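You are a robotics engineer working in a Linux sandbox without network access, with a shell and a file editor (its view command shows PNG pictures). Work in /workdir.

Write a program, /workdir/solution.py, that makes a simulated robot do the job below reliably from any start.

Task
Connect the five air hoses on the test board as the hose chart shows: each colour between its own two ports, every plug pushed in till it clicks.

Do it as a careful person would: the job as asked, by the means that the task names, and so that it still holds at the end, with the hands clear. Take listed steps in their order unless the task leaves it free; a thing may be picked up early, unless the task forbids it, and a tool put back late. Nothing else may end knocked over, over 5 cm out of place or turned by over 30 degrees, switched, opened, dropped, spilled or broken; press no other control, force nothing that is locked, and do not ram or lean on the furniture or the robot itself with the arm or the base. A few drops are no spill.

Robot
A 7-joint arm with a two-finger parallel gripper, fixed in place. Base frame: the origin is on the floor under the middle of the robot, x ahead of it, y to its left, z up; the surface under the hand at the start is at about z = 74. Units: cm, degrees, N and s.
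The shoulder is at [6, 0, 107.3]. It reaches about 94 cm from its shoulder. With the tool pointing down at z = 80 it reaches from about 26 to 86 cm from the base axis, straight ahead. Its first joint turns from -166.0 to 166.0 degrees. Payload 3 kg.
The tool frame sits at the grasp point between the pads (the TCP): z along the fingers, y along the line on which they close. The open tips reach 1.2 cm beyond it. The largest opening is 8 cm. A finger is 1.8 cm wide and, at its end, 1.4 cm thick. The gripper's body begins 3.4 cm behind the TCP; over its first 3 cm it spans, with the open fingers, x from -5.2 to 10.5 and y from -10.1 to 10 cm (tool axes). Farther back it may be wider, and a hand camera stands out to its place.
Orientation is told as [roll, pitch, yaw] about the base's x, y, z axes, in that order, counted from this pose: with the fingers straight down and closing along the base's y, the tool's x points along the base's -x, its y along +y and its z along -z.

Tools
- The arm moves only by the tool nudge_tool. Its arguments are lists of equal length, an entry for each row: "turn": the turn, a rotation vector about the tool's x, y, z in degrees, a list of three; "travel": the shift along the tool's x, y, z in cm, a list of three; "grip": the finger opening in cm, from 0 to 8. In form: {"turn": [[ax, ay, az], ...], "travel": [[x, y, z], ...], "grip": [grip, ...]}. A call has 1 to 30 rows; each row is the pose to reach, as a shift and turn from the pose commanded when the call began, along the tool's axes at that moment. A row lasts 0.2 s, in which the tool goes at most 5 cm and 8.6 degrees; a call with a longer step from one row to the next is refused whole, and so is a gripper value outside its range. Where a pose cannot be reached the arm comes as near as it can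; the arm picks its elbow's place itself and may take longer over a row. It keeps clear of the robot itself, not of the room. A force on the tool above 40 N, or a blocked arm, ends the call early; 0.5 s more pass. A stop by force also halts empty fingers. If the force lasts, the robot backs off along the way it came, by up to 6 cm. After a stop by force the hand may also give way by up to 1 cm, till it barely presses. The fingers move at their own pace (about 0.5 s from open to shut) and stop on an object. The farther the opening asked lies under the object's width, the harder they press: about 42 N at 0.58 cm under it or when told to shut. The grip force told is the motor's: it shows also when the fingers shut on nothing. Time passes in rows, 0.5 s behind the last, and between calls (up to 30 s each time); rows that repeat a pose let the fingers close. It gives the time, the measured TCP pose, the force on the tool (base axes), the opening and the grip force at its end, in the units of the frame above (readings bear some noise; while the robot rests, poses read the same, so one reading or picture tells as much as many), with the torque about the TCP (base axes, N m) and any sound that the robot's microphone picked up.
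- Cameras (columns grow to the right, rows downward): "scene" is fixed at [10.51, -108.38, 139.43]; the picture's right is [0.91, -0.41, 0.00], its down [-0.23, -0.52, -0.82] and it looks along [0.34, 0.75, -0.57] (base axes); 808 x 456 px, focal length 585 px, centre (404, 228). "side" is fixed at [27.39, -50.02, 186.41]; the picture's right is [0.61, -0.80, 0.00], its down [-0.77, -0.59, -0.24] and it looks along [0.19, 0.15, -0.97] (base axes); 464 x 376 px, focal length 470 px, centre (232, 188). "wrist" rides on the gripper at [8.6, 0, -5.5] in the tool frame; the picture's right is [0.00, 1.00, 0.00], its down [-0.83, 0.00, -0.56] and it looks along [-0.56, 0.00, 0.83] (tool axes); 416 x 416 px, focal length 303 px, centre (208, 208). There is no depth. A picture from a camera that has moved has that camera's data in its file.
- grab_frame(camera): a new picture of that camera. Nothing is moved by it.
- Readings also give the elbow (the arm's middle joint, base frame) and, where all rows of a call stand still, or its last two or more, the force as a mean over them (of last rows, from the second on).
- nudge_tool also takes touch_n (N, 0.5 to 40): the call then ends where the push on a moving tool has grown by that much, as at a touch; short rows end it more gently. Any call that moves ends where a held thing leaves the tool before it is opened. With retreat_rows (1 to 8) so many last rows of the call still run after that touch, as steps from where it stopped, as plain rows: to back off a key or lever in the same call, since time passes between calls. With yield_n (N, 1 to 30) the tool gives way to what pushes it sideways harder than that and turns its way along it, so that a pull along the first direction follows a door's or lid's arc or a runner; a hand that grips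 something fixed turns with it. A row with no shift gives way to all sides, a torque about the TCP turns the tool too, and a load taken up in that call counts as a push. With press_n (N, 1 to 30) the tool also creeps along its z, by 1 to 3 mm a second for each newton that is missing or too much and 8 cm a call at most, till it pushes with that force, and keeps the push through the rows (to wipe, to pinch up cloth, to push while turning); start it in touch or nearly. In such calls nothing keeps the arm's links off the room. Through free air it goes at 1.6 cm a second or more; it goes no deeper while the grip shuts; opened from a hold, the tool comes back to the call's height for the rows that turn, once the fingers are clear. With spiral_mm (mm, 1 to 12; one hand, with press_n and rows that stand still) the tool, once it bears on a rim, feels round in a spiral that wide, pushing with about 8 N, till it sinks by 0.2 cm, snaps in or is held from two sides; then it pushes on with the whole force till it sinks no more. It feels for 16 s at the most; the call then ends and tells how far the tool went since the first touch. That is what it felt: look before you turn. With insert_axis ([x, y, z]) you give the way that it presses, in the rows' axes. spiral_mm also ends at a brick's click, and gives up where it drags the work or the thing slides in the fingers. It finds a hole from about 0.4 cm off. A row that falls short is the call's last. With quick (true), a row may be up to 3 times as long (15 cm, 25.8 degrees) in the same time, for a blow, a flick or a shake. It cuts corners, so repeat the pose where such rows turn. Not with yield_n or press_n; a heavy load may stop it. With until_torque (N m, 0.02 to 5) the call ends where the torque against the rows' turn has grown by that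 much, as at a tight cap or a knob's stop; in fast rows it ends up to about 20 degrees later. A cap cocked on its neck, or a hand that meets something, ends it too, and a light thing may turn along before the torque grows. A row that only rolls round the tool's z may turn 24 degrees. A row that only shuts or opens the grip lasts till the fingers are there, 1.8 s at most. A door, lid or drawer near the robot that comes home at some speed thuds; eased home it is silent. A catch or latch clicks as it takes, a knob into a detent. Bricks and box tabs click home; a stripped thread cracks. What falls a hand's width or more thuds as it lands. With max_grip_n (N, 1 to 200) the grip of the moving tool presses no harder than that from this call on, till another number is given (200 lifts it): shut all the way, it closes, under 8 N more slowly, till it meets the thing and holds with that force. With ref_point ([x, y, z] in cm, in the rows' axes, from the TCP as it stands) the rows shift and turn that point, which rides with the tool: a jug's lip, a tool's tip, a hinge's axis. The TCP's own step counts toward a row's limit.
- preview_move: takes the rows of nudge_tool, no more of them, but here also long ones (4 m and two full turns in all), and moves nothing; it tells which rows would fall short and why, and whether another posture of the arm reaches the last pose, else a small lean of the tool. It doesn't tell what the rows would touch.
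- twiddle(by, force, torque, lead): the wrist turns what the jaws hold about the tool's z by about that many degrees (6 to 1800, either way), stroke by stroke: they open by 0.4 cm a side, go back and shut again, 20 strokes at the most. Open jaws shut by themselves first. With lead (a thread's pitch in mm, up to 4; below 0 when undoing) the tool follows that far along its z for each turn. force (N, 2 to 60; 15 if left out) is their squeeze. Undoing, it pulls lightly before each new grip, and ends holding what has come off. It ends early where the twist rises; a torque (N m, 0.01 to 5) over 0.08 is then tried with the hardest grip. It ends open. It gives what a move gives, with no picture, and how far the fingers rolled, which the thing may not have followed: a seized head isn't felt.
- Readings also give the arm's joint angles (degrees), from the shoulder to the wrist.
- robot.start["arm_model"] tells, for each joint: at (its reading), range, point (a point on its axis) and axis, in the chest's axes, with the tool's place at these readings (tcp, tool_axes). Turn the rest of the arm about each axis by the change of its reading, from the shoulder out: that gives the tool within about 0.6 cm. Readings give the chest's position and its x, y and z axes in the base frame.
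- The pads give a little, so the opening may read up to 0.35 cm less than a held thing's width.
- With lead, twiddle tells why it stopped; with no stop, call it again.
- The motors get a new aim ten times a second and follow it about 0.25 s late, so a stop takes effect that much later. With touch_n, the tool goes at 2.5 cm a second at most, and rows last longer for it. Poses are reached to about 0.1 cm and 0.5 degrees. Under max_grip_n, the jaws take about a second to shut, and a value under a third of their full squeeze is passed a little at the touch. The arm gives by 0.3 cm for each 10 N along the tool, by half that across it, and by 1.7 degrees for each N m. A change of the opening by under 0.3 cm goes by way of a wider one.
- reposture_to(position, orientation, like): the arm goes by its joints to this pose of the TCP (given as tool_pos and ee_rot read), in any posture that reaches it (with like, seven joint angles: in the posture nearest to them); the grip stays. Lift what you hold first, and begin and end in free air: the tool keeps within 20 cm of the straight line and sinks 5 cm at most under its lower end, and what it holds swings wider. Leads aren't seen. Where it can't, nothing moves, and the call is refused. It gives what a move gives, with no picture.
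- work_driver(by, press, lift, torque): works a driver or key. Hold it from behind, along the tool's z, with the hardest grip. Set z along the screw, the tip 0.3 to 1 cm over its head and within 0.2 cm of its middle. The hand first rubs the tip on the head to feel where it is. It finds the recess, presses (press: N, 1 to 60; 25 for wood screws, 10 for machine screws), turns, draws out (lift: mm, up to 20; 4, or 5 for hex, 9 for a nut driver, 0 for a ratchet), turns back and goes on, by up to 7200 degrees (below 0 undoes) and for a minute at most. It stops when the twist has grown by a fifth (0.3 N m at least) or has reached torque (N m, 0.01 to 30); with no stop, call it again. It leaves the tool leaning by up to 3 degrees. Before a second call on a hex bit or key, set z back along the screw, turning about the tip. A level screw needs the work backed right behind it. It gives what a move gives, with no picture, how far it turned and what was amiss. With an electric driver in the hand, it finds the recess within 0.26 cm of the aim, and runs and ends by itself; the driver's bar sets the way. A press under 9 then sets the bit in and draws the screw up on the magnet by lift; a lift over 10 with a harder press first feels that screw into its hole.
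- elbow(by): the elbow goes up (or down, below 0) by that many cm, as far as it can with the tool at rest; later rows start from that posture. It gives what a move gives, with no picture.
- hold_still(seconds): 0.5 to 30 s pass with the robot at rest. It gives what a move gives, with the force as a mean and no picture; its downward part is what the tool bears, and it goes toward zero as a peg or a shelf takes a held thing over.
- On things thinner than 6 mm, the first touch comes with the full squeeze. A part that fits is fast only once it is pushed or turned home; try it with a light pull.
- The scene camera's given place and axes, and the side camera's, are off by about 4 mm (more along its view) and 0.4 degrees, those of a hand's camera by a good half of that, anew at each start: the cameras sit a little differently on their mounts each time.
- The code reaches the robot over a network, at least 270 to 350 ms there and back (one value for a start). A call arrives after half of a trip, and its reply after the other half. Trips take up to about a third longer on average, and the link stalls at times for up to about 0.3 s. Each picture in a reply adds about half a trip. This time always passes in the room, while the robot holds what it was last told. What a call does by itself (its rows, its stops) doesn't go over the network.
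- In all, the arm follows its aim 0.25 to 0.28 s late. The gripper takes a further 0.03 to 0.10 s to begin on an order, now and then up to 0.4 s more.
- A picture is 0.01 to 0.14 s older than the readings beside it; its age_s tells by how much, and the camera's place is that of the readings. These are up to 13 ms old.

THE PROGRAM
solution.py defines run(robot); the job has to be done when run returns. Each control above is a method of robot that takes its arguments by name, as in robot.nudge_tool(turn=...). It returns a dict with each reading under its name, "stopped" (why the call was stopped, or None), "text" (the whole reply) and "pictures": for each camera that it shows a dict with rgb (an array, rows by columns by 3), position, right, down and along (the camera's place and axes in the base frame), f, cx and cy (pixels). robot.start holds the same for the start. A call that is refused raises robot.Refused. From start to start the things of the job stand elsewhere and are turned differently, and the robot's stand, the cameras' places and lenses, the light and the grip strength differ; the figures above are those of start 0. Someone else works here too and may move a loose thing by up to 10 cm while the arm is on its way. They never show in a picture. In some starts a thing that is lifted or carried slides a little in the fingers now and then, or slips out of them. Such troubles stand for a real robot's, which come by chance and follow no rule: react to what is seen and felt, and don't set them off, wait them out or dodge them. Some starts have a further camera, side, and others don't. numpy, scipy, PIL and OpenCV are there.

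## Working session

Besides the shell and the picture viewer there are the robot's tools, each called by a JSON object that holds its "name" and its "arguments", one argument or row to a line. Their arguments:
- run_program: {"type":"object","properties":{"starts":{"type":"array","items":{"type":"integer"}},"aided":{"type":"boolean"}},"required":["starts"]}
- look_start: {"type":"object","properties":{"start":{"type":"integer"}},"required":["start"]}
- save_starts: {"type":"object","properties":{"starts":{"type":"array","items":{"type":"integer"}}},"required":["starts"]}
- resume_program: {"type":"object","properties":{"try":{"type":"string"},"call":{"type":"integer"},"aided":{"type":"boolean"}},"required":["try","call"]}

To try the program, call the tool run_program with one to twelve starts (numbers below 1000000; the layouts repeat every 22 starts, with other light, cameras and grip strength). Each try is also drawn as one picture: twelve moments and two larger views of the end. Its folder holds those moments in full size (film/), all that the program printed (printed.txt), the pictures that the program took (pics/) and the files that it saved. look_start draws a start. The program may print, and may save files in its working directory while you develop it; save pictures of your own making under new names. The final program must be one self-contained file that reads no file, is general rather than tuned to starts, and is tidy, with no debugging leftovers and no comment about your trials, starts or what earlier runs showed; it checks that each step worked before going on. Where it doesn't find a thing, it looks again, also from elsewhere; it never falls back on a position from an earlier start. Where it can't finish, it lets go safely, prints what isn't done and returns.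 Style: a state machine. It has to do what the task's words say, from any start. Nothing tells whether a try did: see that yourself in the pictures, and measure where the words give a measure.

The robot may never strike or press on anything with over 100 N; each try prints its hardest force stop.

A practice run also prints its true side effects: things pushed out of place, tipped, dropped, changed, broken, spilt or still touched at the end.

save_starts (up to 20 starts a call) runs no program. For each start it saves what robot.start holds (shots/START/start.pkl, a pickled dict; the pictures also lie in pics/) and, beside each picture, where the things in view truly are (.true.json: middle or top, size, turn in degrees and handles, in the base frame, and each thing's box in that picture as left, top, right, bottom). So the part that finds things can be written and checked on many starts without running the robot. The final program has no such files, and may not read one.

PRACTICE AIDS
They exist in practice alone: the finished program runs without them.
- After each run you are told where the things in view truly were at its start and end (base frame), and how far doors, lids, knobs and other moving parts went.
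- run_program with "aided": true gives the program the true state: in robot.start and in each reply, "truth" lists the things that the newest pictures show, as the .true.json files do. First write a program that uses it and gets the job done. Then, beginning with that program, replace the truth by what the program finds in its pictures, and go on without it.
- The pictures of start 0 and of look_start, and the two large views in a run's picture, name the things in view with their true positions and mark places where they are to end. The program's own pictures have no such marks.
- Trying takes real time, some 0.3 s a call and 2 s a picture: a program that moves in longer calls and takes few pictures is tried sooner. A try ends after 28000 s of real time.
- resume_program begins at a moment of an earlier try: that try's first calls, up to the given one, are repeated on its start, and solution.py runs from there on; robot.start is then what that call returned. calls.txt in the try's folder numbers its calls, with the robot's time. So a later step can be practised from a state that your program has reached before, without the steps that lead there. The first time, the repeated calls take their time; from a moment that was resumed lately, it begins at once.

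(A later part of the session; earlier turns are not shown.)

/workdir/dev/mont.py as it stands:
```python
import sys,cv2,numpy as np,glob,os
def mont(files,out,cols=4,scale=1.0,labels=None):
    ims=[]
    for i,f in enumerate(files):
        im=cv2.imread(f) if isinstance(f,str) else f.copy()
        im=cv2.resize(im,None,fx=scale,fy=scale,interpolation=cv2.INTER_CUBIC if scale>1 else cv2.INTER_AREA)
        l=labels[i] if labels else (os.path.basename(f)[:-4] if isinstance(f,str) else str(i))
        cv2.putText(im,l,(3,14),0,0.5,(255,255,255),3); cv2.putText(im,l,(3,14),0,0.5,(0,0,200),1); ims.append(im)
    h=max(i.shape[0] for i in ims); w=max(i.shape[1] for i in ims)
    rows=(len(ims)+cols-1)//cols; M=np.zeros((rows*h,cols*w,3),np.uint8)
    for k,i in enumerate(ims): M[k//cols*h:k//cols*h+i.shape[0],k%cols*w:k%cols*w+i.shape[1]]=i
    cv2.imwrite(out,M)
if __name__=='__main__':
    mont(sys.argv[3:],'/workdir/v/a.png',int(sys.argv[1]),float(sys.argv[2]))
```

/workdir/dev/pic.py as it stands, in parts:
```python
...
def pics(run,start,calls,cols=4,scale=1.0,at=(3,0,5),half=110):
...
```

```bash
cd /workdir/dev; export OMP_NUM_THREADS=1; cat lg.py snap.py sol_wrap.py wrap.py dry.py ed.py; python lg.py 35 130 -a | cut -c1-220 | sed -n 1,140p
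```

```text
"""lg.py run start [first last] [-a]: compact log"""
import sys,re,glob
a=[x for x in sys.argv[1:] if x[0]!='-']; f=glob.glob('/workdir/runs/%03d_start%s/log.txt'%(int(a[0]),a[1]))[0]
lo,hi=(int(a[2]),int(a[3])) if len(a)>2 else (0,1e9); n=0; prev=None
for l in open(f):
    l=l.rstrip(); g=re.match(r'\s*\[(\d+)',l); n=int(g[1]) if g else n
    l=re.sub(r"'stops so far[^']*',? ?|'the tool went[^']*',? ?|np.float64|plug at | \(the readings.*|truth in its frame ","",l); l=re.sub(r'(\.\d\d)\d+',r'\1',l); l=re.sub(r' +',' ',l)
    l=re.sub(r"'hardest press[^']*',? ?","",l)
    if not lo<=n<=hi or l.endswith('[]') and 'plan' not in l or l==prev: continue
    if '-a' not in sys.argv and re.search(r'swing|== | out$|loose|^ \[ ?-?\d+\. |it sank|heard: snap|down 0.[01]|width 1.[234]',l): continue
    if '-s' in sys.argv and not re.search('SETBACK|REFUSED|heard|lean|stopped|Traceback|Error|check|calib|plan',l): continue
    prev=l; print(l[:190])
"""snapshots of a Job at each state; load(run,start,call) gives the Job as it was at the last state begun at or before that call"""
import pickle,zlib,glob,copy,numpy as np
MAPS=('bare','covered','tall','supply','hoses','ceiling','standing')
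def dump(job,n,name,f):
    a=job.arm; slim=lambda r:{k:v for k,v in r.items() if k!='pictures'}
    d=dict(job={k:v for k,v in vars(job).items() if k not in('arm','room','planner')},room={k:getattr(job.room,k) for k in MAPS},loose=job.planner.loose,
      arm=dict(reply=slim(a.reply),board=a.board,mount=a.mount,opening=a.opening,aim=a.aim,pops=a.pops),start=slim(a.robot.start))
    pickle.dump((n,name,zlib.compress(pickle.dumps(d),1)),f); f.flush()
class Fake:
    def __init__(s,start): s.start=start
def load(run,start,call,state=None):
    import main
    f=open(glob.glob('/workdir/runs/%03d_start%d/snap.pkl'%(run,start))[0],'rb'); best=None
    while True:
        try: n,name,z=pickle.load(f)
        except EOFError: break
        if n<=call and (state is None or name==state): best=n,name,z
    d=pickle.loads(zlib.decompress(best[2])); J=main.Job(Fake(d['start'])); vars(J).update(d['job']); vars(J.arm).update(d['arm']); vars(J.room).update(d['room'])
    if J.step: J.step=next(s for s in main.STEPS if s.port==J.step.port)
    J.room.set_standing(J.room.standing); J.planner.loose=d['loose']; J.at=best[:2]; return J
import sys; sys.path.insert(0,'/workdir/dev')
import wrap
def run(robot):
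    wrap.go(robot)
"""dev wrapper: records calls, writes log.txt, compares with the truth when aided"""
import sys,time,traceback,numpy as np
import main,rec,snap
def go(robot,setup=None,scene=True):
    R=rec.Rec(robot); f=open('log.txt','w')
    rec.print=lambda *a:(print(*a,file=f),f.flush())
    job=main.Job(R); sf=open('snap.pkl','wb')
    def log(*w,truth=None,scene=False):
        w=list(w)
        if w[0]=='==': snap.dump(job,R.n,w[1],sf)
        if truth and 'truth' in getattr(R,'last',{}):
            kind,pose,col=truth; B=job.arm.board.inverse()
            T=[B.apply(t['centre']) for t in R.last['truth'] if t['name']==col+' hose plug']
            if T:
                c=min(T,key=lambda c:np.linalg.norm(c-pose.place)); w+=['| truth in its frame',(pose.inverse().apply(c)-[.1,0,0]).round(2)]
        if scene and SC: job.arm.look('scene')
        print('[%d]'%R.n,*w,file=f); f.flush()
    SC=scene; main.log=log
    if setup: setup(job)
    try: job.run()
    except Exception: traceback.print_exc(file=f); f.flush(); print(traceback.format_exc()[-600:])
"""dry run: solution.py has to get as far as its first robot call"""
import os,pickle,runpy
os.makedirs('/tmp/x_start%s'%os.sys.argv[1],exist_ok=True); os.chdir('/tmp/x_start%s'%os.sys.argv[1])
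class R:
    start=pickle.load(open('/workdir/shots/0/start.pkl','rb'))
    class Refused(Exception): pass
    def __getattr__(s,n): print('first call',n); os._exit(0)
runpy.run_path('/workdir/solution.py')['run'](R())
def sub(f,a,b):
    s=open(f).read(); assert s.count(a)==1,(f,a[:60],s.count(a)); open(f,'w').write(s.replace(a,b))
def between(f,a,b,new):
    s=open(f).read(); assert s.count(a)==1,(f,a,s.count(a)); i=s.index(a); j=s.index(b,i); open(f,'w').write(s[:i]+new+s[j:])
[0] == find_board 0.0 None
[23] swing [ 92. 28. 30. 78. -44. 92. -50.] [[ 58. 25. 77. 100. -48. 100. -42.]] 30.7
[26] calibration 8 45 [-0.49 0.49 -0.01] [-0.1 -0.33 -0.37]
[26] loose ['b [13.9 -7.9 0.8] 75 7 0.93', 'b [18. 11.7 0.6] -89 0 0.92', 'b [ 5.6 -41.4 0.6] -105 0 0.91', 'b [18.2 46.3 0.6] 92 0 0.89', 'g [23.4 43. 0.6] 87 0 0.97', 'g [21.9 8.5 0.6] -93
[26] == next_step 34.5 None
[26] == find_plug 34.5 PUSHER IN
[35] loose ['b [13.9 -7.8 0.9] 73 12 0.92', 'b [18.1 11.7 0.6] -89 0 0.92', 'b [18.2 46.3 0.6] 91 0 0.90', 'g [23.4 43. 0.6] 86 0 0.96', 'g [21.9 8.5 0.6] -94 0 0.96', 'y [15.9 4.2 0.6] -84 
[35] plan ['yellow [15.9 4.2 0.6]', 'yellow [13.3 38.8 0.6]'] ('yellow [13.3 38.8 0.6]', (-9.4), (1.66)) []
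[35] == inspect 49.1 PUSHER IN
[35] swing [ 34. 18. 63. 100. -42. 96. -46.] [[ 84. 22. 10. 105. 49. 66. 61.]] 49.1
[40] close [13.36 38.74 0.65] 95.5 0.0 0.97 0.0 True
[40] grasp 1.66 0.0 0 42.0 [-0.45 0. 0.96] [ 0. -1. 0.] 3.2
[40] == take 59.9 PUSHER IN
[42] down 0.23 [ 0.2 -0.6 -0.7]
[43] width 1.37 29.9
[44] held -0.08 -0.18 1.37
[44] == carry 66.5 PUSHER IN
[45] swing [ 92. 1. 5. 104. -4. 76. 93.] [[ 83. 44. -55. 59. 4. 87. 60.]] 85.6
[46] lay yellow [ 5.9 -42.2 0.9] -68.75
[48] == push 113.1 PUSHER IN
[49] held -0.1 -0.25 1.37
 [51 nudge_tool t=120.3] ['heard: snap', 'stopped in row 3: it sank and bears again, or is held from two sides; the commanded pose is now the measured one']
[51] pushed [0.07 0.11 1.23] aside 0.13 tip 0.10 tail -0.12 True [-1.1 0.9 5.8] 120.3
[51] == let_go 120.3 PUSHER IN
[55] stands [ 0.04 -0.01 1.17] 0.93
[57] out
[57] == next_step 137.1 PUSHER IN
[57] == find_plug 137.1 LIFT UP
[57] swing [149. 38. -87. 113. -10. 64. 94.] [[115. 6. -54. 103. -14. 76. 17.]
 [ 93. 18. 1. 89. -30. 91. -57.]] 137.1
[67] loose ['b [13.9 -7.7 1.1] 75 19 0.95', 'b [18.1 11.9 1. ] -89 7 0.91', 'b [18.2 46.3 0.6] 91 0 0.88', 'g [21.9 8.5 0.6] -93 0 0.96', 'g [23.4 43. 0.6] 86 0 0.96', 'r [22.6 -1.4 0.8] 88 
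[67] plan ['green [21.9 8.5 0.6]', 'green [23.4 43. 0.6]'] ('green [23.4 43. 0.6]', (-9.6), (1.66)) []
[67] == inspect 152.2 LIFT UP
[67] swing [113. 28. 17. 74. -37. 97. -56.] [[85. 35. 13. 87. 48. 60. 73.]] 152.2
[72] close [23.43 43. 0.65] 86.5 0.0 0.97 0.0 True
[72] grasp 1.66 0.0 0 42.0 [-0.45 0. 0.96] [ 0. -1. 0.] 3.2
[72] == take 163.3 LIFT UP
[74] down 0.14 [0.2 0.3 2.1]
[76] width 1.41 30.6
[77] held 0.14 0.14 1.41
[77] == carry 171.4 LIFT UP
[78] swing [104. 18. -5. 81. -2. 82. 104.] [[ 94. 17. -61. 92. -1. 78. 51.]] 190.6
[79] lay green [ -7.7 -35.6 0.9] -87.5
[81] == push 219.6 LIFT UP
[82] held 0.1 0.08 1.41
 [84 nudge_tool t=226.2] ['heard: snap', 'stopped in row 3: it sank and bears again, or is held from two sides; the commanded pose is now the measured one']
[84] pushed [-0.01 -0.07 1.28] aside -0.07 tip 0.10 tail 0.07 True [-0.6 0. 5.3] 226.2
[84] == let_go 226.2 LIFT UP
[88] stands [0.05 0.02 1.2 ] 0.91
 [89 nudge_tool t=239.9] ["out of reach, approached as far as the arm can: row 7 (row 7: the arm would meet the robot's body; short by 1.2 cm and 0.0 degrees)"]
[93] out
[94] out
[94] == next_step 244.4 LIFT UP
[94] == find_plug 244.4 LIFT P
[94] swing [ 164. 42. -102. 139. -3. 43. 83.] [[130. 31. -80. 115. -18. 78. 14.]
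 [114. 11. -18. 100. -27. 87. -57.]] 244.4
[101] swing [116. 27. -6. 76. -28. 91. -60.] [[ 89. 33. 57. 81. -52. 104. -47.]] 256.0
[104] loose ['b [13.8 -7.7 1.1] 72 21 0.95', 'b [18. 11.7 0.6] -89 0 0.93', 'b [18.2 46.3 0.6] 91 0 0.89', 'r [22.5 -1.4 0.8] 89 0 0.94']
[104] plan ['blue [18. 11.7 0.6]', 'blue [18.2 46.3 0.6]'] ('blue [18.2 46.3 0.6]', (-9.3), (1.66)) []
[104] == inspect 260.4 LIFT P
[104] swing [ 89. 33. 56. 81. -52. 104. -47.] [[77. 30. 34. 88. -2. 65. 6.]
 [87. 29. 14. 96. 49. 59. 70.]] 260.4
[110] close [18.23 46.28 0.65] 90.7 0.0 0.95 0.0 True
[110] grasp 1.66 0.0 0 42.0 [-0.45 0. 0.96] [ 0. -1. 0.] 3.2
[110] == take 272.1 LIFT P
[112] down 0.13 [-0.9 -0.4 -0.7]
[113] width 1.39 30.1
[114] held 0.04 0.01 1.39
[114] == carry 279.0 LIFT P
[116] lay blue [15.4 28. 0.9] 10.0
[118] == push 329.4 LIFT P
[119] held -0.02 -0.12 1.37
 [121 nudge_tool t=336.6] ['heard: snap', 'stopped in row 3: it sank and bears again, or is held from two sides; the commanded pose is now the measured one']
[121] pushed [0.03 0.06 1.3 ] aside -0.07 tip 0.10 tail -0.03 True [-0.7 0.3 6.2] 336.6
[121] == let_go 336.6 LIFT P
[125] stands [-0.02 0. 1.21] 0.95
[127] out
[127] == next_step 353.5 LIFT P
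[127] == find_plug 353.5 AIR 2
[133] loose ['b [17.3 26.7 0.6] 18 0 0.94', 'r [22.6 -1.5 0.6] 88 0 0.91']
[133] plan ['blue [17.3 26.7 0.6]'] ('blue [17.3 26.7 0.6]', (5.6), (8.33)) []
[133] == inspect 362.1 AIR 2
[133] swing [ 89. 28. 30. 78. -41. 98. -53.] [[ 97. -3. 6. 139. 3. 29. -188.]] 362.1
[138] close [17.29 26.74 1.06] 18.3 14.0 0.96 0.0 True
[138] grasp 0.0 0.0 0 46.0 [-0.45 0. 0.75] [ 0. -1. 0.] 3.2
[138] == take 373.3 AIR 2
[140] down 0.15 [0.3 0.2 0.3]
[141] width 1.37 29.9
[142] held 0.02 -0.11 1.37
[142] == carry 380.4 AIR 2
[143] == push 397.7 AIR 2
[144] held 0.06 0.04 1.37
 [146 nudge_tool t=406.5] ['heard: snap', 'stopped in row 3: it sank and bears again, or is held from two sides; the commanded pose is now the measured one']
[146] pushed [0.24 0.14 1.25] aside 0.28 tip 0.00 tail -0.07 True [0.1 0.1 6.9] 406.5
[146] == let_go 406.5 AIR 2
[150] stands [ 0.01 -0.02 1.19] 0.95
[152] out
[152] == next_step 423.6 AIR 2
[152] == find_plug 423.6 LIFT A
[152] swing [ 76. 16. 26. 95. -13. 118. -187.] [[ 44. 27. 5. 77. -33. 92. -57.]] 423.6
[158] loose ['b [ 5.4 -41.4 0.6] -98 0 0.91', 'g [ -7.2 -36.8 1. ] -88 13 0.97', 'y [ 7.1 -43. 1. ] -73 16 0.95', 'r [ 22.6 -36.1 0.6] -90 0 0.96']
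[158] plan ['green [ -7.2 -36.8 1. ]'] ('green [ -7.2 -36.8 1. ]', (-11.5), (0.0)) []
[158] == inspect 433.1 LIFT A
[158] swing [ 40. 22. 2. 84. -30. 92. -58.] [[ 17. 4. 10. 133. -54. 18. -107.]] 433.1
[163] close [ -7.14 -36.79 0.96] -88.6 16.2 0.97 0.0 True
[163] grasp 0.0 0.0 0 42.0 [-0.45 0. 0.96] [ 0. -1. 0.] 3.2
[163] == take 442.6 LIFT A
[165] down 0.05 [-0.7 0. 0. ]
[166] width 1.39 29.9
[167] held 0.26 -0.16 1.39
[167] == carry 449.5 LIFT A
[169] == push 478.5 LIFT A
[170] held 0.26 -0.03 1.39
 [172 nudge_tool t=486.5] ['heard: snap', 'stopped in row 3: it sank and bears again, or is held from two sides; the commanded pose is now the measured one']
[172] pushed [-0.11 0.01 1.25] aside -0.11 tip 0.00 tail -0.11 True [0.3 0.7 6.5] 486.5
[172] == let_go 486.5 LIFT A
[176] stands [ 0.01 -0.03 1.22] 0.96
[178] out
[178] == next_step 503.3 LIFT A
[178] == find_plug 503.3 PUSHER OUT
[187] loose ['b [13.9 -7.8 0.8] 75 8 0.94', 'b [ 5.4 -41.4 0.6] -107 0 0.87', 'g [ -9.9 -10.7 2.9] -148 53 0.61', 'y [ 7.1 -42.9 1.1] -72 20 0.93', 'r [22.6 -1.5 0.6] 89 0 0.96', 'r [ 22.7 -
[187] plan ['red [22.6 -1.5 0.6]', 'red [ 22.7 -36.1 0.6]'] ('red [ 22.7 -36.1 0.6]', (0.3), (1.66)) []
[187] == inspect 517.1 PUSHER OUT
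[187] swing [ 37. 23. 28. 86. -46. 79. -43.] [[ 66. 36. -16. 89. -52. 39. -87.]] 517.1
[192] close [ 22.67 -36.06 0.65] -90.9 0.0 0.97 0.0 True
[192] grasp 6.66 0.0 0 50.0 [-0.45 0. 0.96] [ 0. -1. 0.] 3.2
[192] == take 527.3 PUSHER OUT
[194] down 0.19 [ 0.3 -0.4 -0.1]
[195] width 1.4 29.4
[196] held -0.06 -0.2 1.4
[196] == carry 534.5 PUSHER OUT
[197] swing [ 42. 41. 23. 47. -11. 97. -120.] [[ 61. 25. -28. 49. -1. 97. -26.]
 [ 92. 53. -58. 47. -4. 99. 69.]] 553.7
[199] lay red [ 13.3 -33.5 0.9] -37.5
[201] == push 585.3 PUSHER OUT
[202] held -0.1 -0.37 1.36
 [204 nudge_tool t=592.0] ['heard: snap', 'stopped in row 3: it sank and bears again, or is held from two sides; the commanded pose is now the measured one']
[204] pushed [0.05 0.06 1.32] aside 0.08 tip 0.10 tail -0.17 True [-0.4 0.3 5.9] 592.0
[204] == let_go 592.0 PUSHER OUT
[208] stands [0.07 0.01 1.18] 0.96
```

```bash
cd /workdir/dev; export OMP_NUM_THREADS=1; python lg.py 35 130 208 480 | cut -c1-200; cat pic.py
```

```text
[208] stands [0.07 0.01 1.18] 0.96
[220] plan ['blue [13.9 -7.8 0.6]', 'blue [ 5.4 -41.3 1.2]'] ('blue hose at [ 7.1 -34.5 0.2]', (-4.6), (8.33)) ['blue [12. 40. 0.6]']
[225] close [ 7.08 -34.51 0.25] -99.7 0.0 0.89 7.0 True
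[225] grasp 28.33 0.0 0 90.0 [0. 0. 1.1] [ 0. -1. 0.] 3.2
 [227 nudge_tool t=639.5] ["stopped in row 7: the force on the tool changed by as much as was asked; the commanded pose now lies on the row's line, as far along as the tool got"]
[227] down 0.56 [-1. 0. 2.2]
[228] SETBACK the fingers met something on their way to the blue hose at [ 7.1 -34.5 0.2]
[241] plan ['blue [13.9 -7.8 0.6]', 'blue [ 5.6 -41.4 0.6]'] ('blue hose at [ 7.5 -31.6 0.2]', (-3.3), (9.33)) ['blue [12. 40. 0.6]']
[246] close [ 7.51 -31.56 0.25] -95.7 0.0 0.92 10.0 True
[246] grasp 13.33 0.0 0 90.0 [0. 0. 1.1] [-0.5 -0.9 -0. ] 3.2
 [248 nudge_tool t=684.9] ["stopped in row 8: the force on the tool changed by as much as was asked; the commanded pose now lies on the row's line, as far along as the tool got"]
[248] down 0.46 [0.6 0.5 1.7]
[249] SETBACK the fingers met something on their way to the blue hose at [ 7.5 -31.6 0.2]
[262] plan ['blue [13.9 -7.8 0.6]', 'blue [ 5.6 -41.3 0.8]'] ('blue hose at [ 8. -28.6 0.2]', (-2.0), (10.33)) ['blue [12. 40. 0.6]']
[267] close [ 7.94 -28.56 0.25] -109.3 0.0 0.9 13.0 True
[267] grasp 10.33 0.0 0 90.0 [0. 0. 1.1] [ 0. -1. 0.] 3.2
 [269 nudge_tool t=728.5] ["stopped in row 8: the force on the tool changed by as much as was asked; the commanded pose now lies on the row's line, as far along as the tool got"]
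[269] down 0.57 [-1. 0.8 2.3]
[270] SETBACK the fingers met something on their way to the blue hose at [ 7.9 -28.6 0.2]
[283] plan ['blue [13.9 -7.8 0.6]', 'blue [ 5.6 -41.3 0.9]'] ('blue hose at [ 9.3 -26. 0.2]', (-0.4), (11.33)) ['blue [12. 40. 0.6]']
[288] close [ 9.29 -25.98 0.25] -120.3 0.0 0.9 16.0 True
[288] grasp 31.33 0.0 0 90.0 [0. 0. 1.1] [ 0. -1. 0.] 3.2
 [290 nudge_tool t=776.5] ["stopped in row 8: the force on the tool changed by as much as was asked; the commanded pose now lies on the row's line, as far along as the tool got"]
[290] down 0.67 [-0.1 -1. 3.6]
[291] SETBACK the fingers met something on their way to the blue hose at [ 9.3 -26. 0.2]
[304] plan ['blue [13.9 -7.8 0.6]', 'blue [ 5.6 -41.4 0.6]'] ('blue hose at [ 12.9 -11.7 0.2]', (4.7), (15.33)) ['blue [12. 40. 0.6]']
[309] close [ 12.71 -11.67 0.25] 81.8 0.0 0.94 4.0 True
[309] grasp 15.33 0.0 0 90.0 [0. 0. 1.1] [-0.8 -0.6 -0. ] 3.90
[312] width 0.41 30.3
[332] plan ['blue [12.5 6.9 0.9]', 'blue [15.1 38.9 0.6]'] ('blue [15.1 38.9 0.6]', (-2.4), (1.66)) []
[337] close [15.12 38.84 0.65] 47.8 0.0 0.95 0.0 True
[337] grasp 1.66 0.0 0 42.0 [-0.45 0. 0.96] [ 0. -1. 0.] 3.2
[341] held 0.04 0.25 1.38
[343] lay blue [15.2 43. 0.9] 30.0
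[346] held 0.02 0.19 1.38
[348] pushed [-0.17 0.22 1.59] aside -0.27 tip 0.10 tail 0.14 False [-0.2 -0.2 7.5] 1017.4
[349] again [-0.06 0.11 1.21] True [-3.1 -0. 16.8] 1019.8
[353] stands [-0.01 -0.01 1.21] 0.96
[361] plan ['blue [16.8 43. 0.6]'] ('blue [16.8 43. 0.6]', (1.7), (8.33)) []
[366] close [16.77 42.94 0.82] 41.5 8.3 0.96 0.0 True
[366] grasp 0.0 0.0 0 46.0 [-0.45 0. 0.75] [ 0. -1. 0.] 3.2
[370] held -0.04 -0.27 1.41
[372] held -0.04 0.31 1.41
[374] pushed [ 0.17 -0.03 1.3 ] aside 0.17 tip 0.00 tail 0.01 True [-0.5 0.1 7.2] 1102.9
[378] stands [ 0. -0.03 1.17] 0.96
[386] plan ['red [ 7.2 -35.8 1.1]'] ('red [ 7.2 -35.8 1.1]', (8.7), (20.0)) []
[391] close [ 7.21 -35.88 1.2 ] -76.3 23.8 0.97 0.0 True
[391] grasp 20.0 0.0 0 46.0 [-0.45 0. 0.75] [ 0. -1. 0.] 3.2
[391] in the way yellow
[401] plan ['yellow [ 7.9 -43. 0.6]'] ('yellow [ 7.9 -43. 0.6]', (-10.5), (1.66)) ['yellow [ -3.7 -39.7 0.6]']
[406] close [ 7.88 -42.96 0.65] -70.4 0.0 0.97 0.0 True
[406] grasp 1.66 0.0 0 60.0 [-0.45 0. 0.96] [ 0. -1. 0.] 3.2
[421] plan ['red [ 7.2 -35.9 1.2]'] ('red [ 7.2 -35.9 1.2]', (-10.5), (0.0)) []
[426] close [ 7.07 -35.6 0.65] -80.3 0.0 0.94 0.0 True
[426] grasp 8.33 0.0 0 55.0 [-0.45 0. 0.96] [ 0. -1. 0.] 3.2
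[430] held -0.04 0.05 1.37
[432] held -0.08 -0.02 1.37
[434] pushed [0.1 0. 1.31] aside 0.10 tip 0.10 tail 0.02 True [0.4 0.3 5.3] 1275.0
[438] stands [ 0. -0.03 1.19] 0.95
[446] plan ['yellow [ -3.4 -40.9 0.9]'] ('yellow [ -3.4 -40.9 0.9]', (-12.3), (0.0)) []
[451] close [ -3.38 -40.87 0.93] -114.6 14.8 0.96 0.0 True
[451] grasp 0.0 0.0 0 46.0 [-0.45 0. 0.75] [ 0. -1. 0.] 3.2
[455] held -0.08 0.3 1.43
[458] held -0.1 0.34 1.43
[460] pushed [-0. 0.04 1.25] aside -0.00 tip 0.00 tail 0.13 True [-0.6 0.6 6.7] 1355.0
[464] stands [ 0. -0.02 1.18] 0.95
[478] check PUSHER IN 1.31 0.73
[478] check LIFT UP 1.05 0.88
[478] check LIFT P 1.05 0.78
[478] check AIR 2 1.03 0.88
[478] check LIFT A 1.04 0.87
[478] check PUSHER OUT 1.05 0.9
[478] check AIR 1 0.96 0.77
[478] check PUSH P 1.03 0.79
[478] check PUSH A 1.05 0.84
[478] check PUSH B 1.12 0.84
"""pic.py run start call.. : montage of the pictures of these calls (scene ones cropped round the board)"""
import sys,dbg,snap
from main import *
from mont import mont
def pics(run,start,calls,cols=4,scale=1.0,at=(3,0,5),half=110):
    L=dbg.load(run,start); B=snap.load(run,start,calls[0]).arm.board; ims=[]
    for c in calls:
        while not L[c][2].get('pictures'): c+=1
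        (k,p),=list(L[c][2]['pictures'].items())[:1]; v=View.of(p); im=v.rgb[...,::-1]
        if k=='scene':
            q=np.clip(v.project(B.apply(at)).astype(int),half,[808-half,456-half]); im=cv2.resize(im[q[1]-half:q[1]+half,q[0]-half:q[0]+half],(416,416),interpolation=cv2.INTER_CUBIC)
        ims.append(im)
    mont(ims,'../v/a.png',cols,scale,[str(c) for c in calls])
if __name__=='__main__':
    a=list(map(int,sys.argv[1:])); pics(a[0],a[1],a[2:])
```

```bash
cd /workdir/dev; export OMP_NUM_THREADS=1; python -c "
import pic
pic.pics(35,130,[223,225,244,246,265,267,286,288],cols=4,scale=0.9)"
```

```text
(no output)
```

View /workdir/v/a.png

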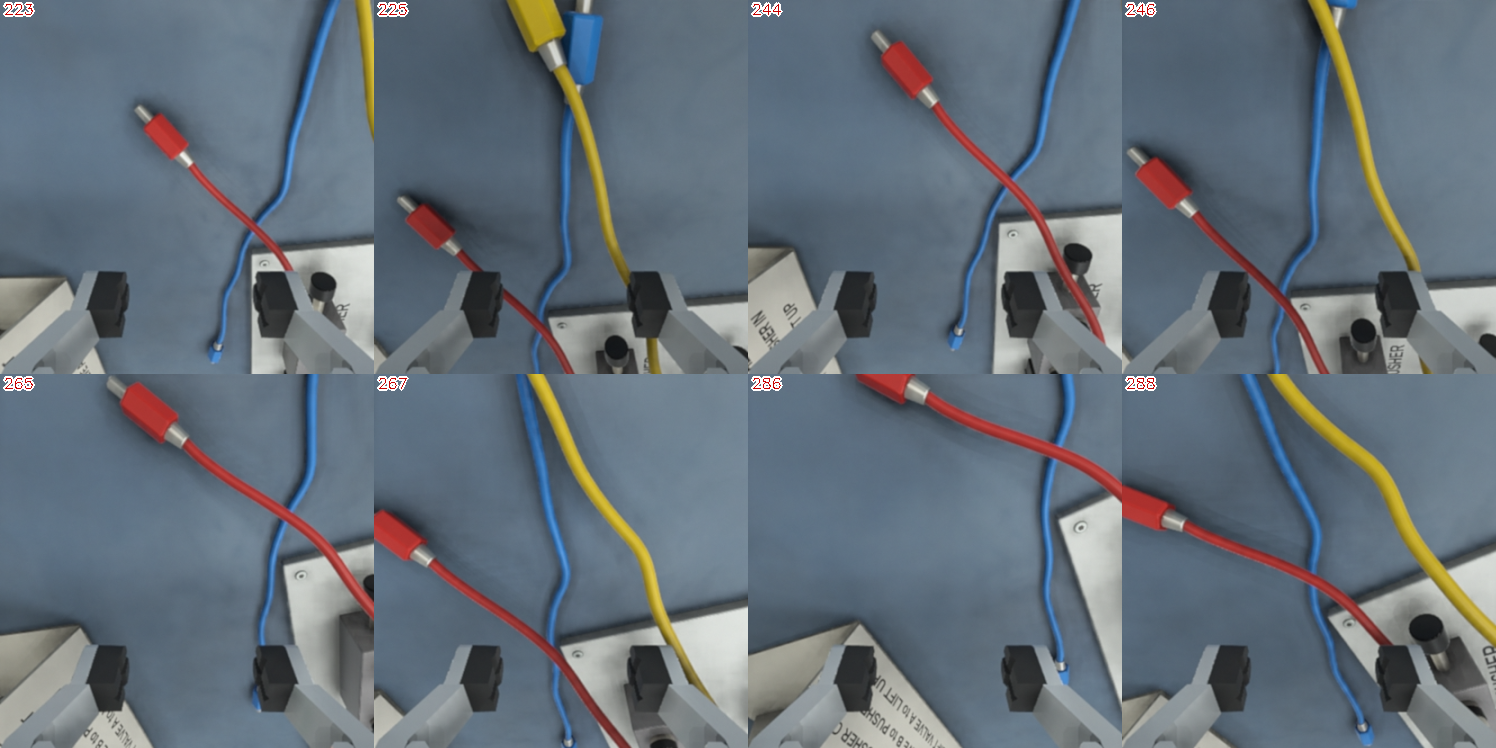

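```bash
cd /workdir/dev; export OMP_NUM_THREADS=1; cat t24.py; python t24.py 29 30 35 2>&1 | sort | cut -c1-170 | head -90
```

```text
import re,glob,sys,numpy as np,collections
out=collections.defaultdict(list)
for d in sorted(sum([glob.glob('/workdir/runs/%03d_start*'%int(r)) for r in sys.argv[1:]],[])):
    step=None; lay={}
    for l in open(d+'/log.txt'):
        m=re.search(r'== \w+ [\d.]+ (.*)',l)
        if m: step=m[1]
        m=re.search(r'lay (\w+) plug at \[(.*?)\] (\S+)',l)
        if m: lay[m[1]]=(step,np.array(m[2].split(),float)[:2].round(),round(float(m[3])))
        m=re.search(r'close \[(.*?)\] (\S+) (\S+)',l)
        if m and step in('AIR 1','AIR 2','LIFT A','PUSH A','PUSH B'):
            c={'A':'blue'}.get(step[0]) or {'LIFT A':'green','PUSH A':'red','PUSH B':'yellow'}[step]
            if c in lay: s,p,y=lay.pop(c); out[s].append('%s:(%d,%d)%d>(%d,%d)%d/%d'%(d.split('start')[1],*p,y,*np.round(np.array(m[1].split(),float)[:2]),float(m[2]),float(m[3])))
for k,v in out.items(): print(k,' '.join(v))
AIR 1 20:(15,43)30>(14,29)-115/0
LIFT P 19:(15,28)10>(14,26)3/12 20:(15,28)10>(16,27)15/12 21:(15,28)10>(16,27)21/15 16:(15,28)10>(17,26)18/7 17:(15,28)10>(16,28)21/17 18:(15,28)10>(18,25)12/17 21:(15,28
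LIFT UP 16:(-22,-29)-139>(-16,-16)176/51 17:(-22,-29)-139>(-16,-16)176/50 19:(-8,-36)-88>(-9,-36)-101/15 20:(-8,-36)-88>(-8,-37)-91/15 21:(-8,-36)-88>(-7,-37)-88/16 16:(-
PUSHER IN 19:(6,-42)-69>(5,-44)-80/7 20:(6,-42)-69>(3,-43)-87/0 21:(6,-42)-69>(6,-43)-74/12 16:(1,-42)-86>(-3,-42)-93/0 17:(6,-42)-69>(6,-40)-138/0 21:(6,-42)-69>(6,-43)-
PUSHER OUT 19:(13,-34)-38>(6,-36)-79/25 20:(13,-34)-38>(12,-35)-61/16 21:(15,-33)-30>(13,-34)-57/10 16:(15,-33)-30>(18,-33)-50/11 17:(13,-34)-38>(20,-27)-18/6 18:(7,-35)-
```

```bash
cd /workdir/dev; export OMP_NUM_THREADS=1; sed -i "s/if m and step in('AIR 1','AIR 2'/if m and step in('PUSH P','AIR 2'/; s/c={'A':'blue'}.get(step\[0\]) or {/c={'AIR 2':'blue','PUSH P':'blue',/" t24.py; python t24.py 29 30 35 2>&1 | fold -w 200; cat t42.py
```

```text
LIFT UP 16:(-22,-29)-139>(-16,-16)176/51 17:(-22,-29)-139>(-16,-16)176/50 19:(-8,-36)-88>(-9,-36)-101/15 20:(-8,-36)-88>(-8,-37)-91/15 21:(-8,-36)-88>(-7,-37)-88/16 16:(-8,-36)-88>(-16,-31)-161/0 17:(
-8,-36)-88>(-7,-34)-147/0 18:(-8,-36)-88>(-8,-37)-90/17 21:(-8,-36)-88>(-7,-37)-89/16 110:(-8,-36)-88>(-7,-37)-88/18 111:(-8,-36)-88>(-7,-37)-88/16 126:(-8,-36)-88>(-7,-37)-88/18 127:(-8,-36)-88>(-7,-
37)-87/16 128:(-8,-36)-88>(-8,-36)-79/15 129:(-8,-36)-88>(-7,-37)-90/18 130:(-8,-36)-88>(-7,-37)-88/16 131:(-8,-36)-88>(-7,-37)-87/16
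AIR 1 18:(3,45)82>(3,38)81/26 19:(15,43)30>(17,41)35/0 20:(15,43)30>(17,42)44/15 20:(15,43)30>(6,33)1/0 21:(15,43)30>(13,42)36/0 16:(15,43)30>(15,41)31/0 17:(15,43)30>(16,42)42/6 21:(15,43)30>(16,42)3
8/0 110:(15,43)30>(17,41)33/11 111:(17,42)22>(18,29)-21/0 126:(15,43)30>(9,36)42/21 127:(15,43)30>(14,40)25/0 128:(15,43)30>(16,41)26/5 129:(15,43)30>(14,40)27/0 130:(15,43)30>(17,43)41/8 131:(15,43)3
0>(10,44)51/0
LIFT P 19:(15,28)10>(14,26)3/12 20:(15,28)10>(16,27)15/12 21:(15,28)10>(16,27)21/15 16:(15,28)10>(17,26)18/7 17:(15,28)10>(16,28)21/17 18:(15,28)10>(18,25)12/17 21:(15,28)10>(16,27)19/8 110:(15,28)10>
(17,26)11/17 111:(15,28)10>(17,26)13/16 126:(15,28)10>(17,26)12/14 127:(15,28)10>(16,26)12/16 128:(15,28)10>(17,26)19/9 129:(15,28)10>(16,26)16/6 130:(15,28)10>(17,27)18/14 131:(15,28)10>(17,27)17/13
PUSHER OUT 19:(13,-34)-38>(6,-36)-79/25 20:(13,-34)-38>(12,-35)-61/16 21:(15,-33)-30>(13,-34)-57/10 16:(15,-33)-30>(18,-33)-50/11 17:(13,-34)-38>(20,-27)-18/6 18:(7,-35)-48>(13,-27)-11/10 21:(15,-33)-
30>(17,-32)-42/7 110:(15,-33)-30>(13,-34)-57/20 111:(15,-33)-30>(17,-32)-46/8 126:(15,-33)-30>(17,-32)-46/13 127:(13,-34)-38>(15,-34)-53/17 128:(7,-35)-48>(13,-26)-10/0 129:(13,-34)-38>(13,-31)-39/14 
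130:(13,-34)-38>(7,-36)-76/23 131:(15,-33)-30>(24,-24)-10/7
PUSHER IN 19:(6,-42)-69>(5,-44)-80/7 20:(6,-42)-69>(3,-43)-87/0 21:(6,-42)-69>(6,-43)-74/12 16:(1,-42)-86>(-3,-42)-93/0 17:(6,-42)-69>(6,-40)-138/0 21:(6,-42)-69>(6,-43)-76/11 110:(6,-42)-69>(6,-43)-7
6/11 111:(6,-42)-69>(6,-43)-76/15 126:(1,-42)-86>(0,-43)-97/14 127:(6,-42)-69>(5,-43)-76/12 129:(6,-42)-69>(6,-44)-75/13 130:(6,-42)-69>(8,-43)-70/0 131:(6,-42)-69>(6,-43)-76/16
import snap,sys,re
from main import *
for s in (126,110,111,129):
    t=open('/workdir/runs/035_start%d/log.txt'%s).read(); c=int(re.search(r'\[(\d+)\] == (?:inspect|find_hose) \S+ PUSH P',t)[1])
    J=snap.load(35,s,c); P=J.planner; st=J.step; A=PORTS['AIR 1']; print(s,P.shoulder.round()); rows=[]
    for b in (85,75,65,55,45,35,25,15,5,-5):
        row=''
        for dy in (-45,-30,-20,-10,0,10,20):
            p=Plug('blue',at_height(A+24.5*heading(b),.75),b+dy,5); P.loose=[p]
            a=P.fetch(st,p); row+=' %3d'%a.cost if a else ('   .' if P.grasps_for(st,p) else '   x')
        print('%3d'%b,row)
```

```bash
cd /workdir/dev; export OMP_NUM_THREADS=1; time python t42.py; python lg.py 35 126 -s | sed -n 8,60p | cut -c1-170
```

```text
126 [-30.  34.  33.]
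 85    x   x   x   .   .  11   .
 75    7   4   2   7   4   .   .
 65    .   x   x   x   x   x   x
 55    2   3   3   2   x   x   x
 45    0   5   2   1   1   2   0
 35    0   3   3   2   3   2   2
 25    2   .   0   0   2   x   x
 15   -3   0   5   x   x   x   x
  5    x   x   x   x   x   x   x
 -5    x   x   x   x   x   x   x
110 [-30.  29.  33.]
 85    x   x   x   x   .   8   .
 75    4   .   x   x   4   4   .
 65    4   4   9   8   x   x   .
 55   18  28  24  24  26   8   7
 45    0   5   7   2   4   5   .
 35    1   7   2   2   6   4   3
 25   -2   3   0   1   4   5   3
 15   -7   2   0   x   x   x   x
  5   -9  -2   .   .   x   x   x
 -5    x   x   x   x   x   x   x
111 [-42.   0.  33.]
 85    x   x   x   .   8   .   .
 75   -1  -2  -3   3   x   x   x
 65   -5   x   x   x   x   .   .
 55   -8  -5  -5  -2   4   .   .
 45   -9  -8  -6  -2   3   .   .
 35   -9  -7  -8  -1   3   .   .
 25   -9  -7  -7  -4  -2   .   .
 15   -9  -6  -7  -7  -8  -8  -5
  5   -8  -5  -4  -9  -9  -9  -8
 -5   -9  -1   0  -9  -9  -9  -8
129 [-42.  24.  33.]
 85    4   .   0   9   .   .   .
 75    0   3   2   4   .   .   .
 65   21   0   0   0   8   .   .
 55   -2   0  -1   0   7   .   .
 45   -1  -2  -3   0   6   .   .
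 35    0   0  -1   0   6   .   .
 25   -1  -2  -2   0   5   .   .
 15    0  -1  -3  -3   6   x   x
  5   -3  -3  -3  -4   .   .   x
 -5    x   x   x   x   x   x   x
[168] plan ['green [ -7. -36.5 1.1]'] ('green [ -7. -36.5 1.1]', (-11.6), (0.0)) []
[196] plan ['red [21.3 -5.9 0.6]', 'red [ 12. -39.2 0.6]'] ('red [ 12. -39.2 0.6]', (-0.0), (1.66)) ['red [12. 40. 0.6]']
[223] plan ['red [20.9 6.8 0.6]', 'red [12.1 40.1 0.8]'] ('red [12.1 40.1 0.8]', (-12.0), (0.0)) []
[254] plan ['blue [14.4 -8.2 0.6]', 'blue [ 7.5 -42. 0.6]'] ('blue [ 7.5 -42. 0.6]', (0.5), (1.66)) ['blue [12. 40. 0.6]']
[281] plan ['blue [20.8 6.7 0.6]', 'blue [11.9 40. 0.6]'] ('blue [11.9 40. 0.6]', (-8.8), (1.66)) []
[309] plan ['blue [15.7 40.5 0.6]'] None []
[324] plan ['blue [15.7 40.5 0.6]'] None []
[345] plan ['blue [15.7 40.5 0.6]'] None []
[377] plan ['blue [20.7 34.9 0.6]'] ('blue [20.7 34.9 0.6]', (-6.0), (3.33)) ['blue [25.9 33.1 0.6]']
[397] plan ['blue [22.4 32.9 0.6]'] ('blue [22.4 32.9 0.6]', (-3.6), (1.66)) ['blue [21.4 38. 0.6]']
[418] plan ['blue [18. 37.1 0.8]'] None []
[433] plan ['blue [18. 37.1 0.6]'] ('blue [18. 37.1 0.6]', (-5.2), (5.0)) ['blue [25.9 33.1 0.6]']
[439] SETBACK cannot get at the blue [18. 37.2 0.8]
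[449] plan ['blue [18. 37.2 0.8]'] None []
[464] plan ['blue [18. 37.2 0.8]'] None []
[485] plan ['blue [18. 37.2 0.8]'] None []
[517] plan ['blue [20.9 32.4 0.8]'] ('blue [20.9 32.4 0.8]', (4.4), (8.33)) []
[523] SETBACK cannot get at the blue [20.9 32.4 0.6]
[533] plan ['blue [20.9 32.4 0.6]'] None []
[548] plan ['blue [20.9 32.4 0.6]'] None []
[570] plan ['blue [20.9 32.4 0.6]'] None []
[602] plan ['blue [18.9 36.8 0.8]'] ('blue [18.9 36.8 0.8]', (4.4), (0.0)) []
[629] plan ['red [ 17.2 -32.2 0.9]'] ('red [ 17.2 -32.2 0.9]', (-1.0), (1.66)) ['red [ 2.8 -33.7 0.6]']
[649] plan ['red [ 18.5 -25.9 1.2]'] ('red [ 18.5 -25.9 1.2]', (-7.7), (0.0)) []
[674] plan ['yellow [ -0.1 -43.4 0.9]'] ('yellow [ -0.1 -43.4 0.9]', (-8.6), (1.66)) []
[706] check PUSHER IN 1.26 0.92
[706] check LIFT UP 1.17 0.92
[706] check LIFT P 1.12 0.89
[706] check AIR 2 1.22 0.86
[706] check LIFT A 1.13 0.93
[706] check PUSHER OUT 1.16 0.9
[706] check AIR 1 1.09 0.88
[706] check PUSH P 1.1 0.84
[706] check PUSH A 1.17 0.9
[706] check PUSH B 1.18 0.93
real	1m46.995s
user	1m46.618s
sys	0m0.048s
```

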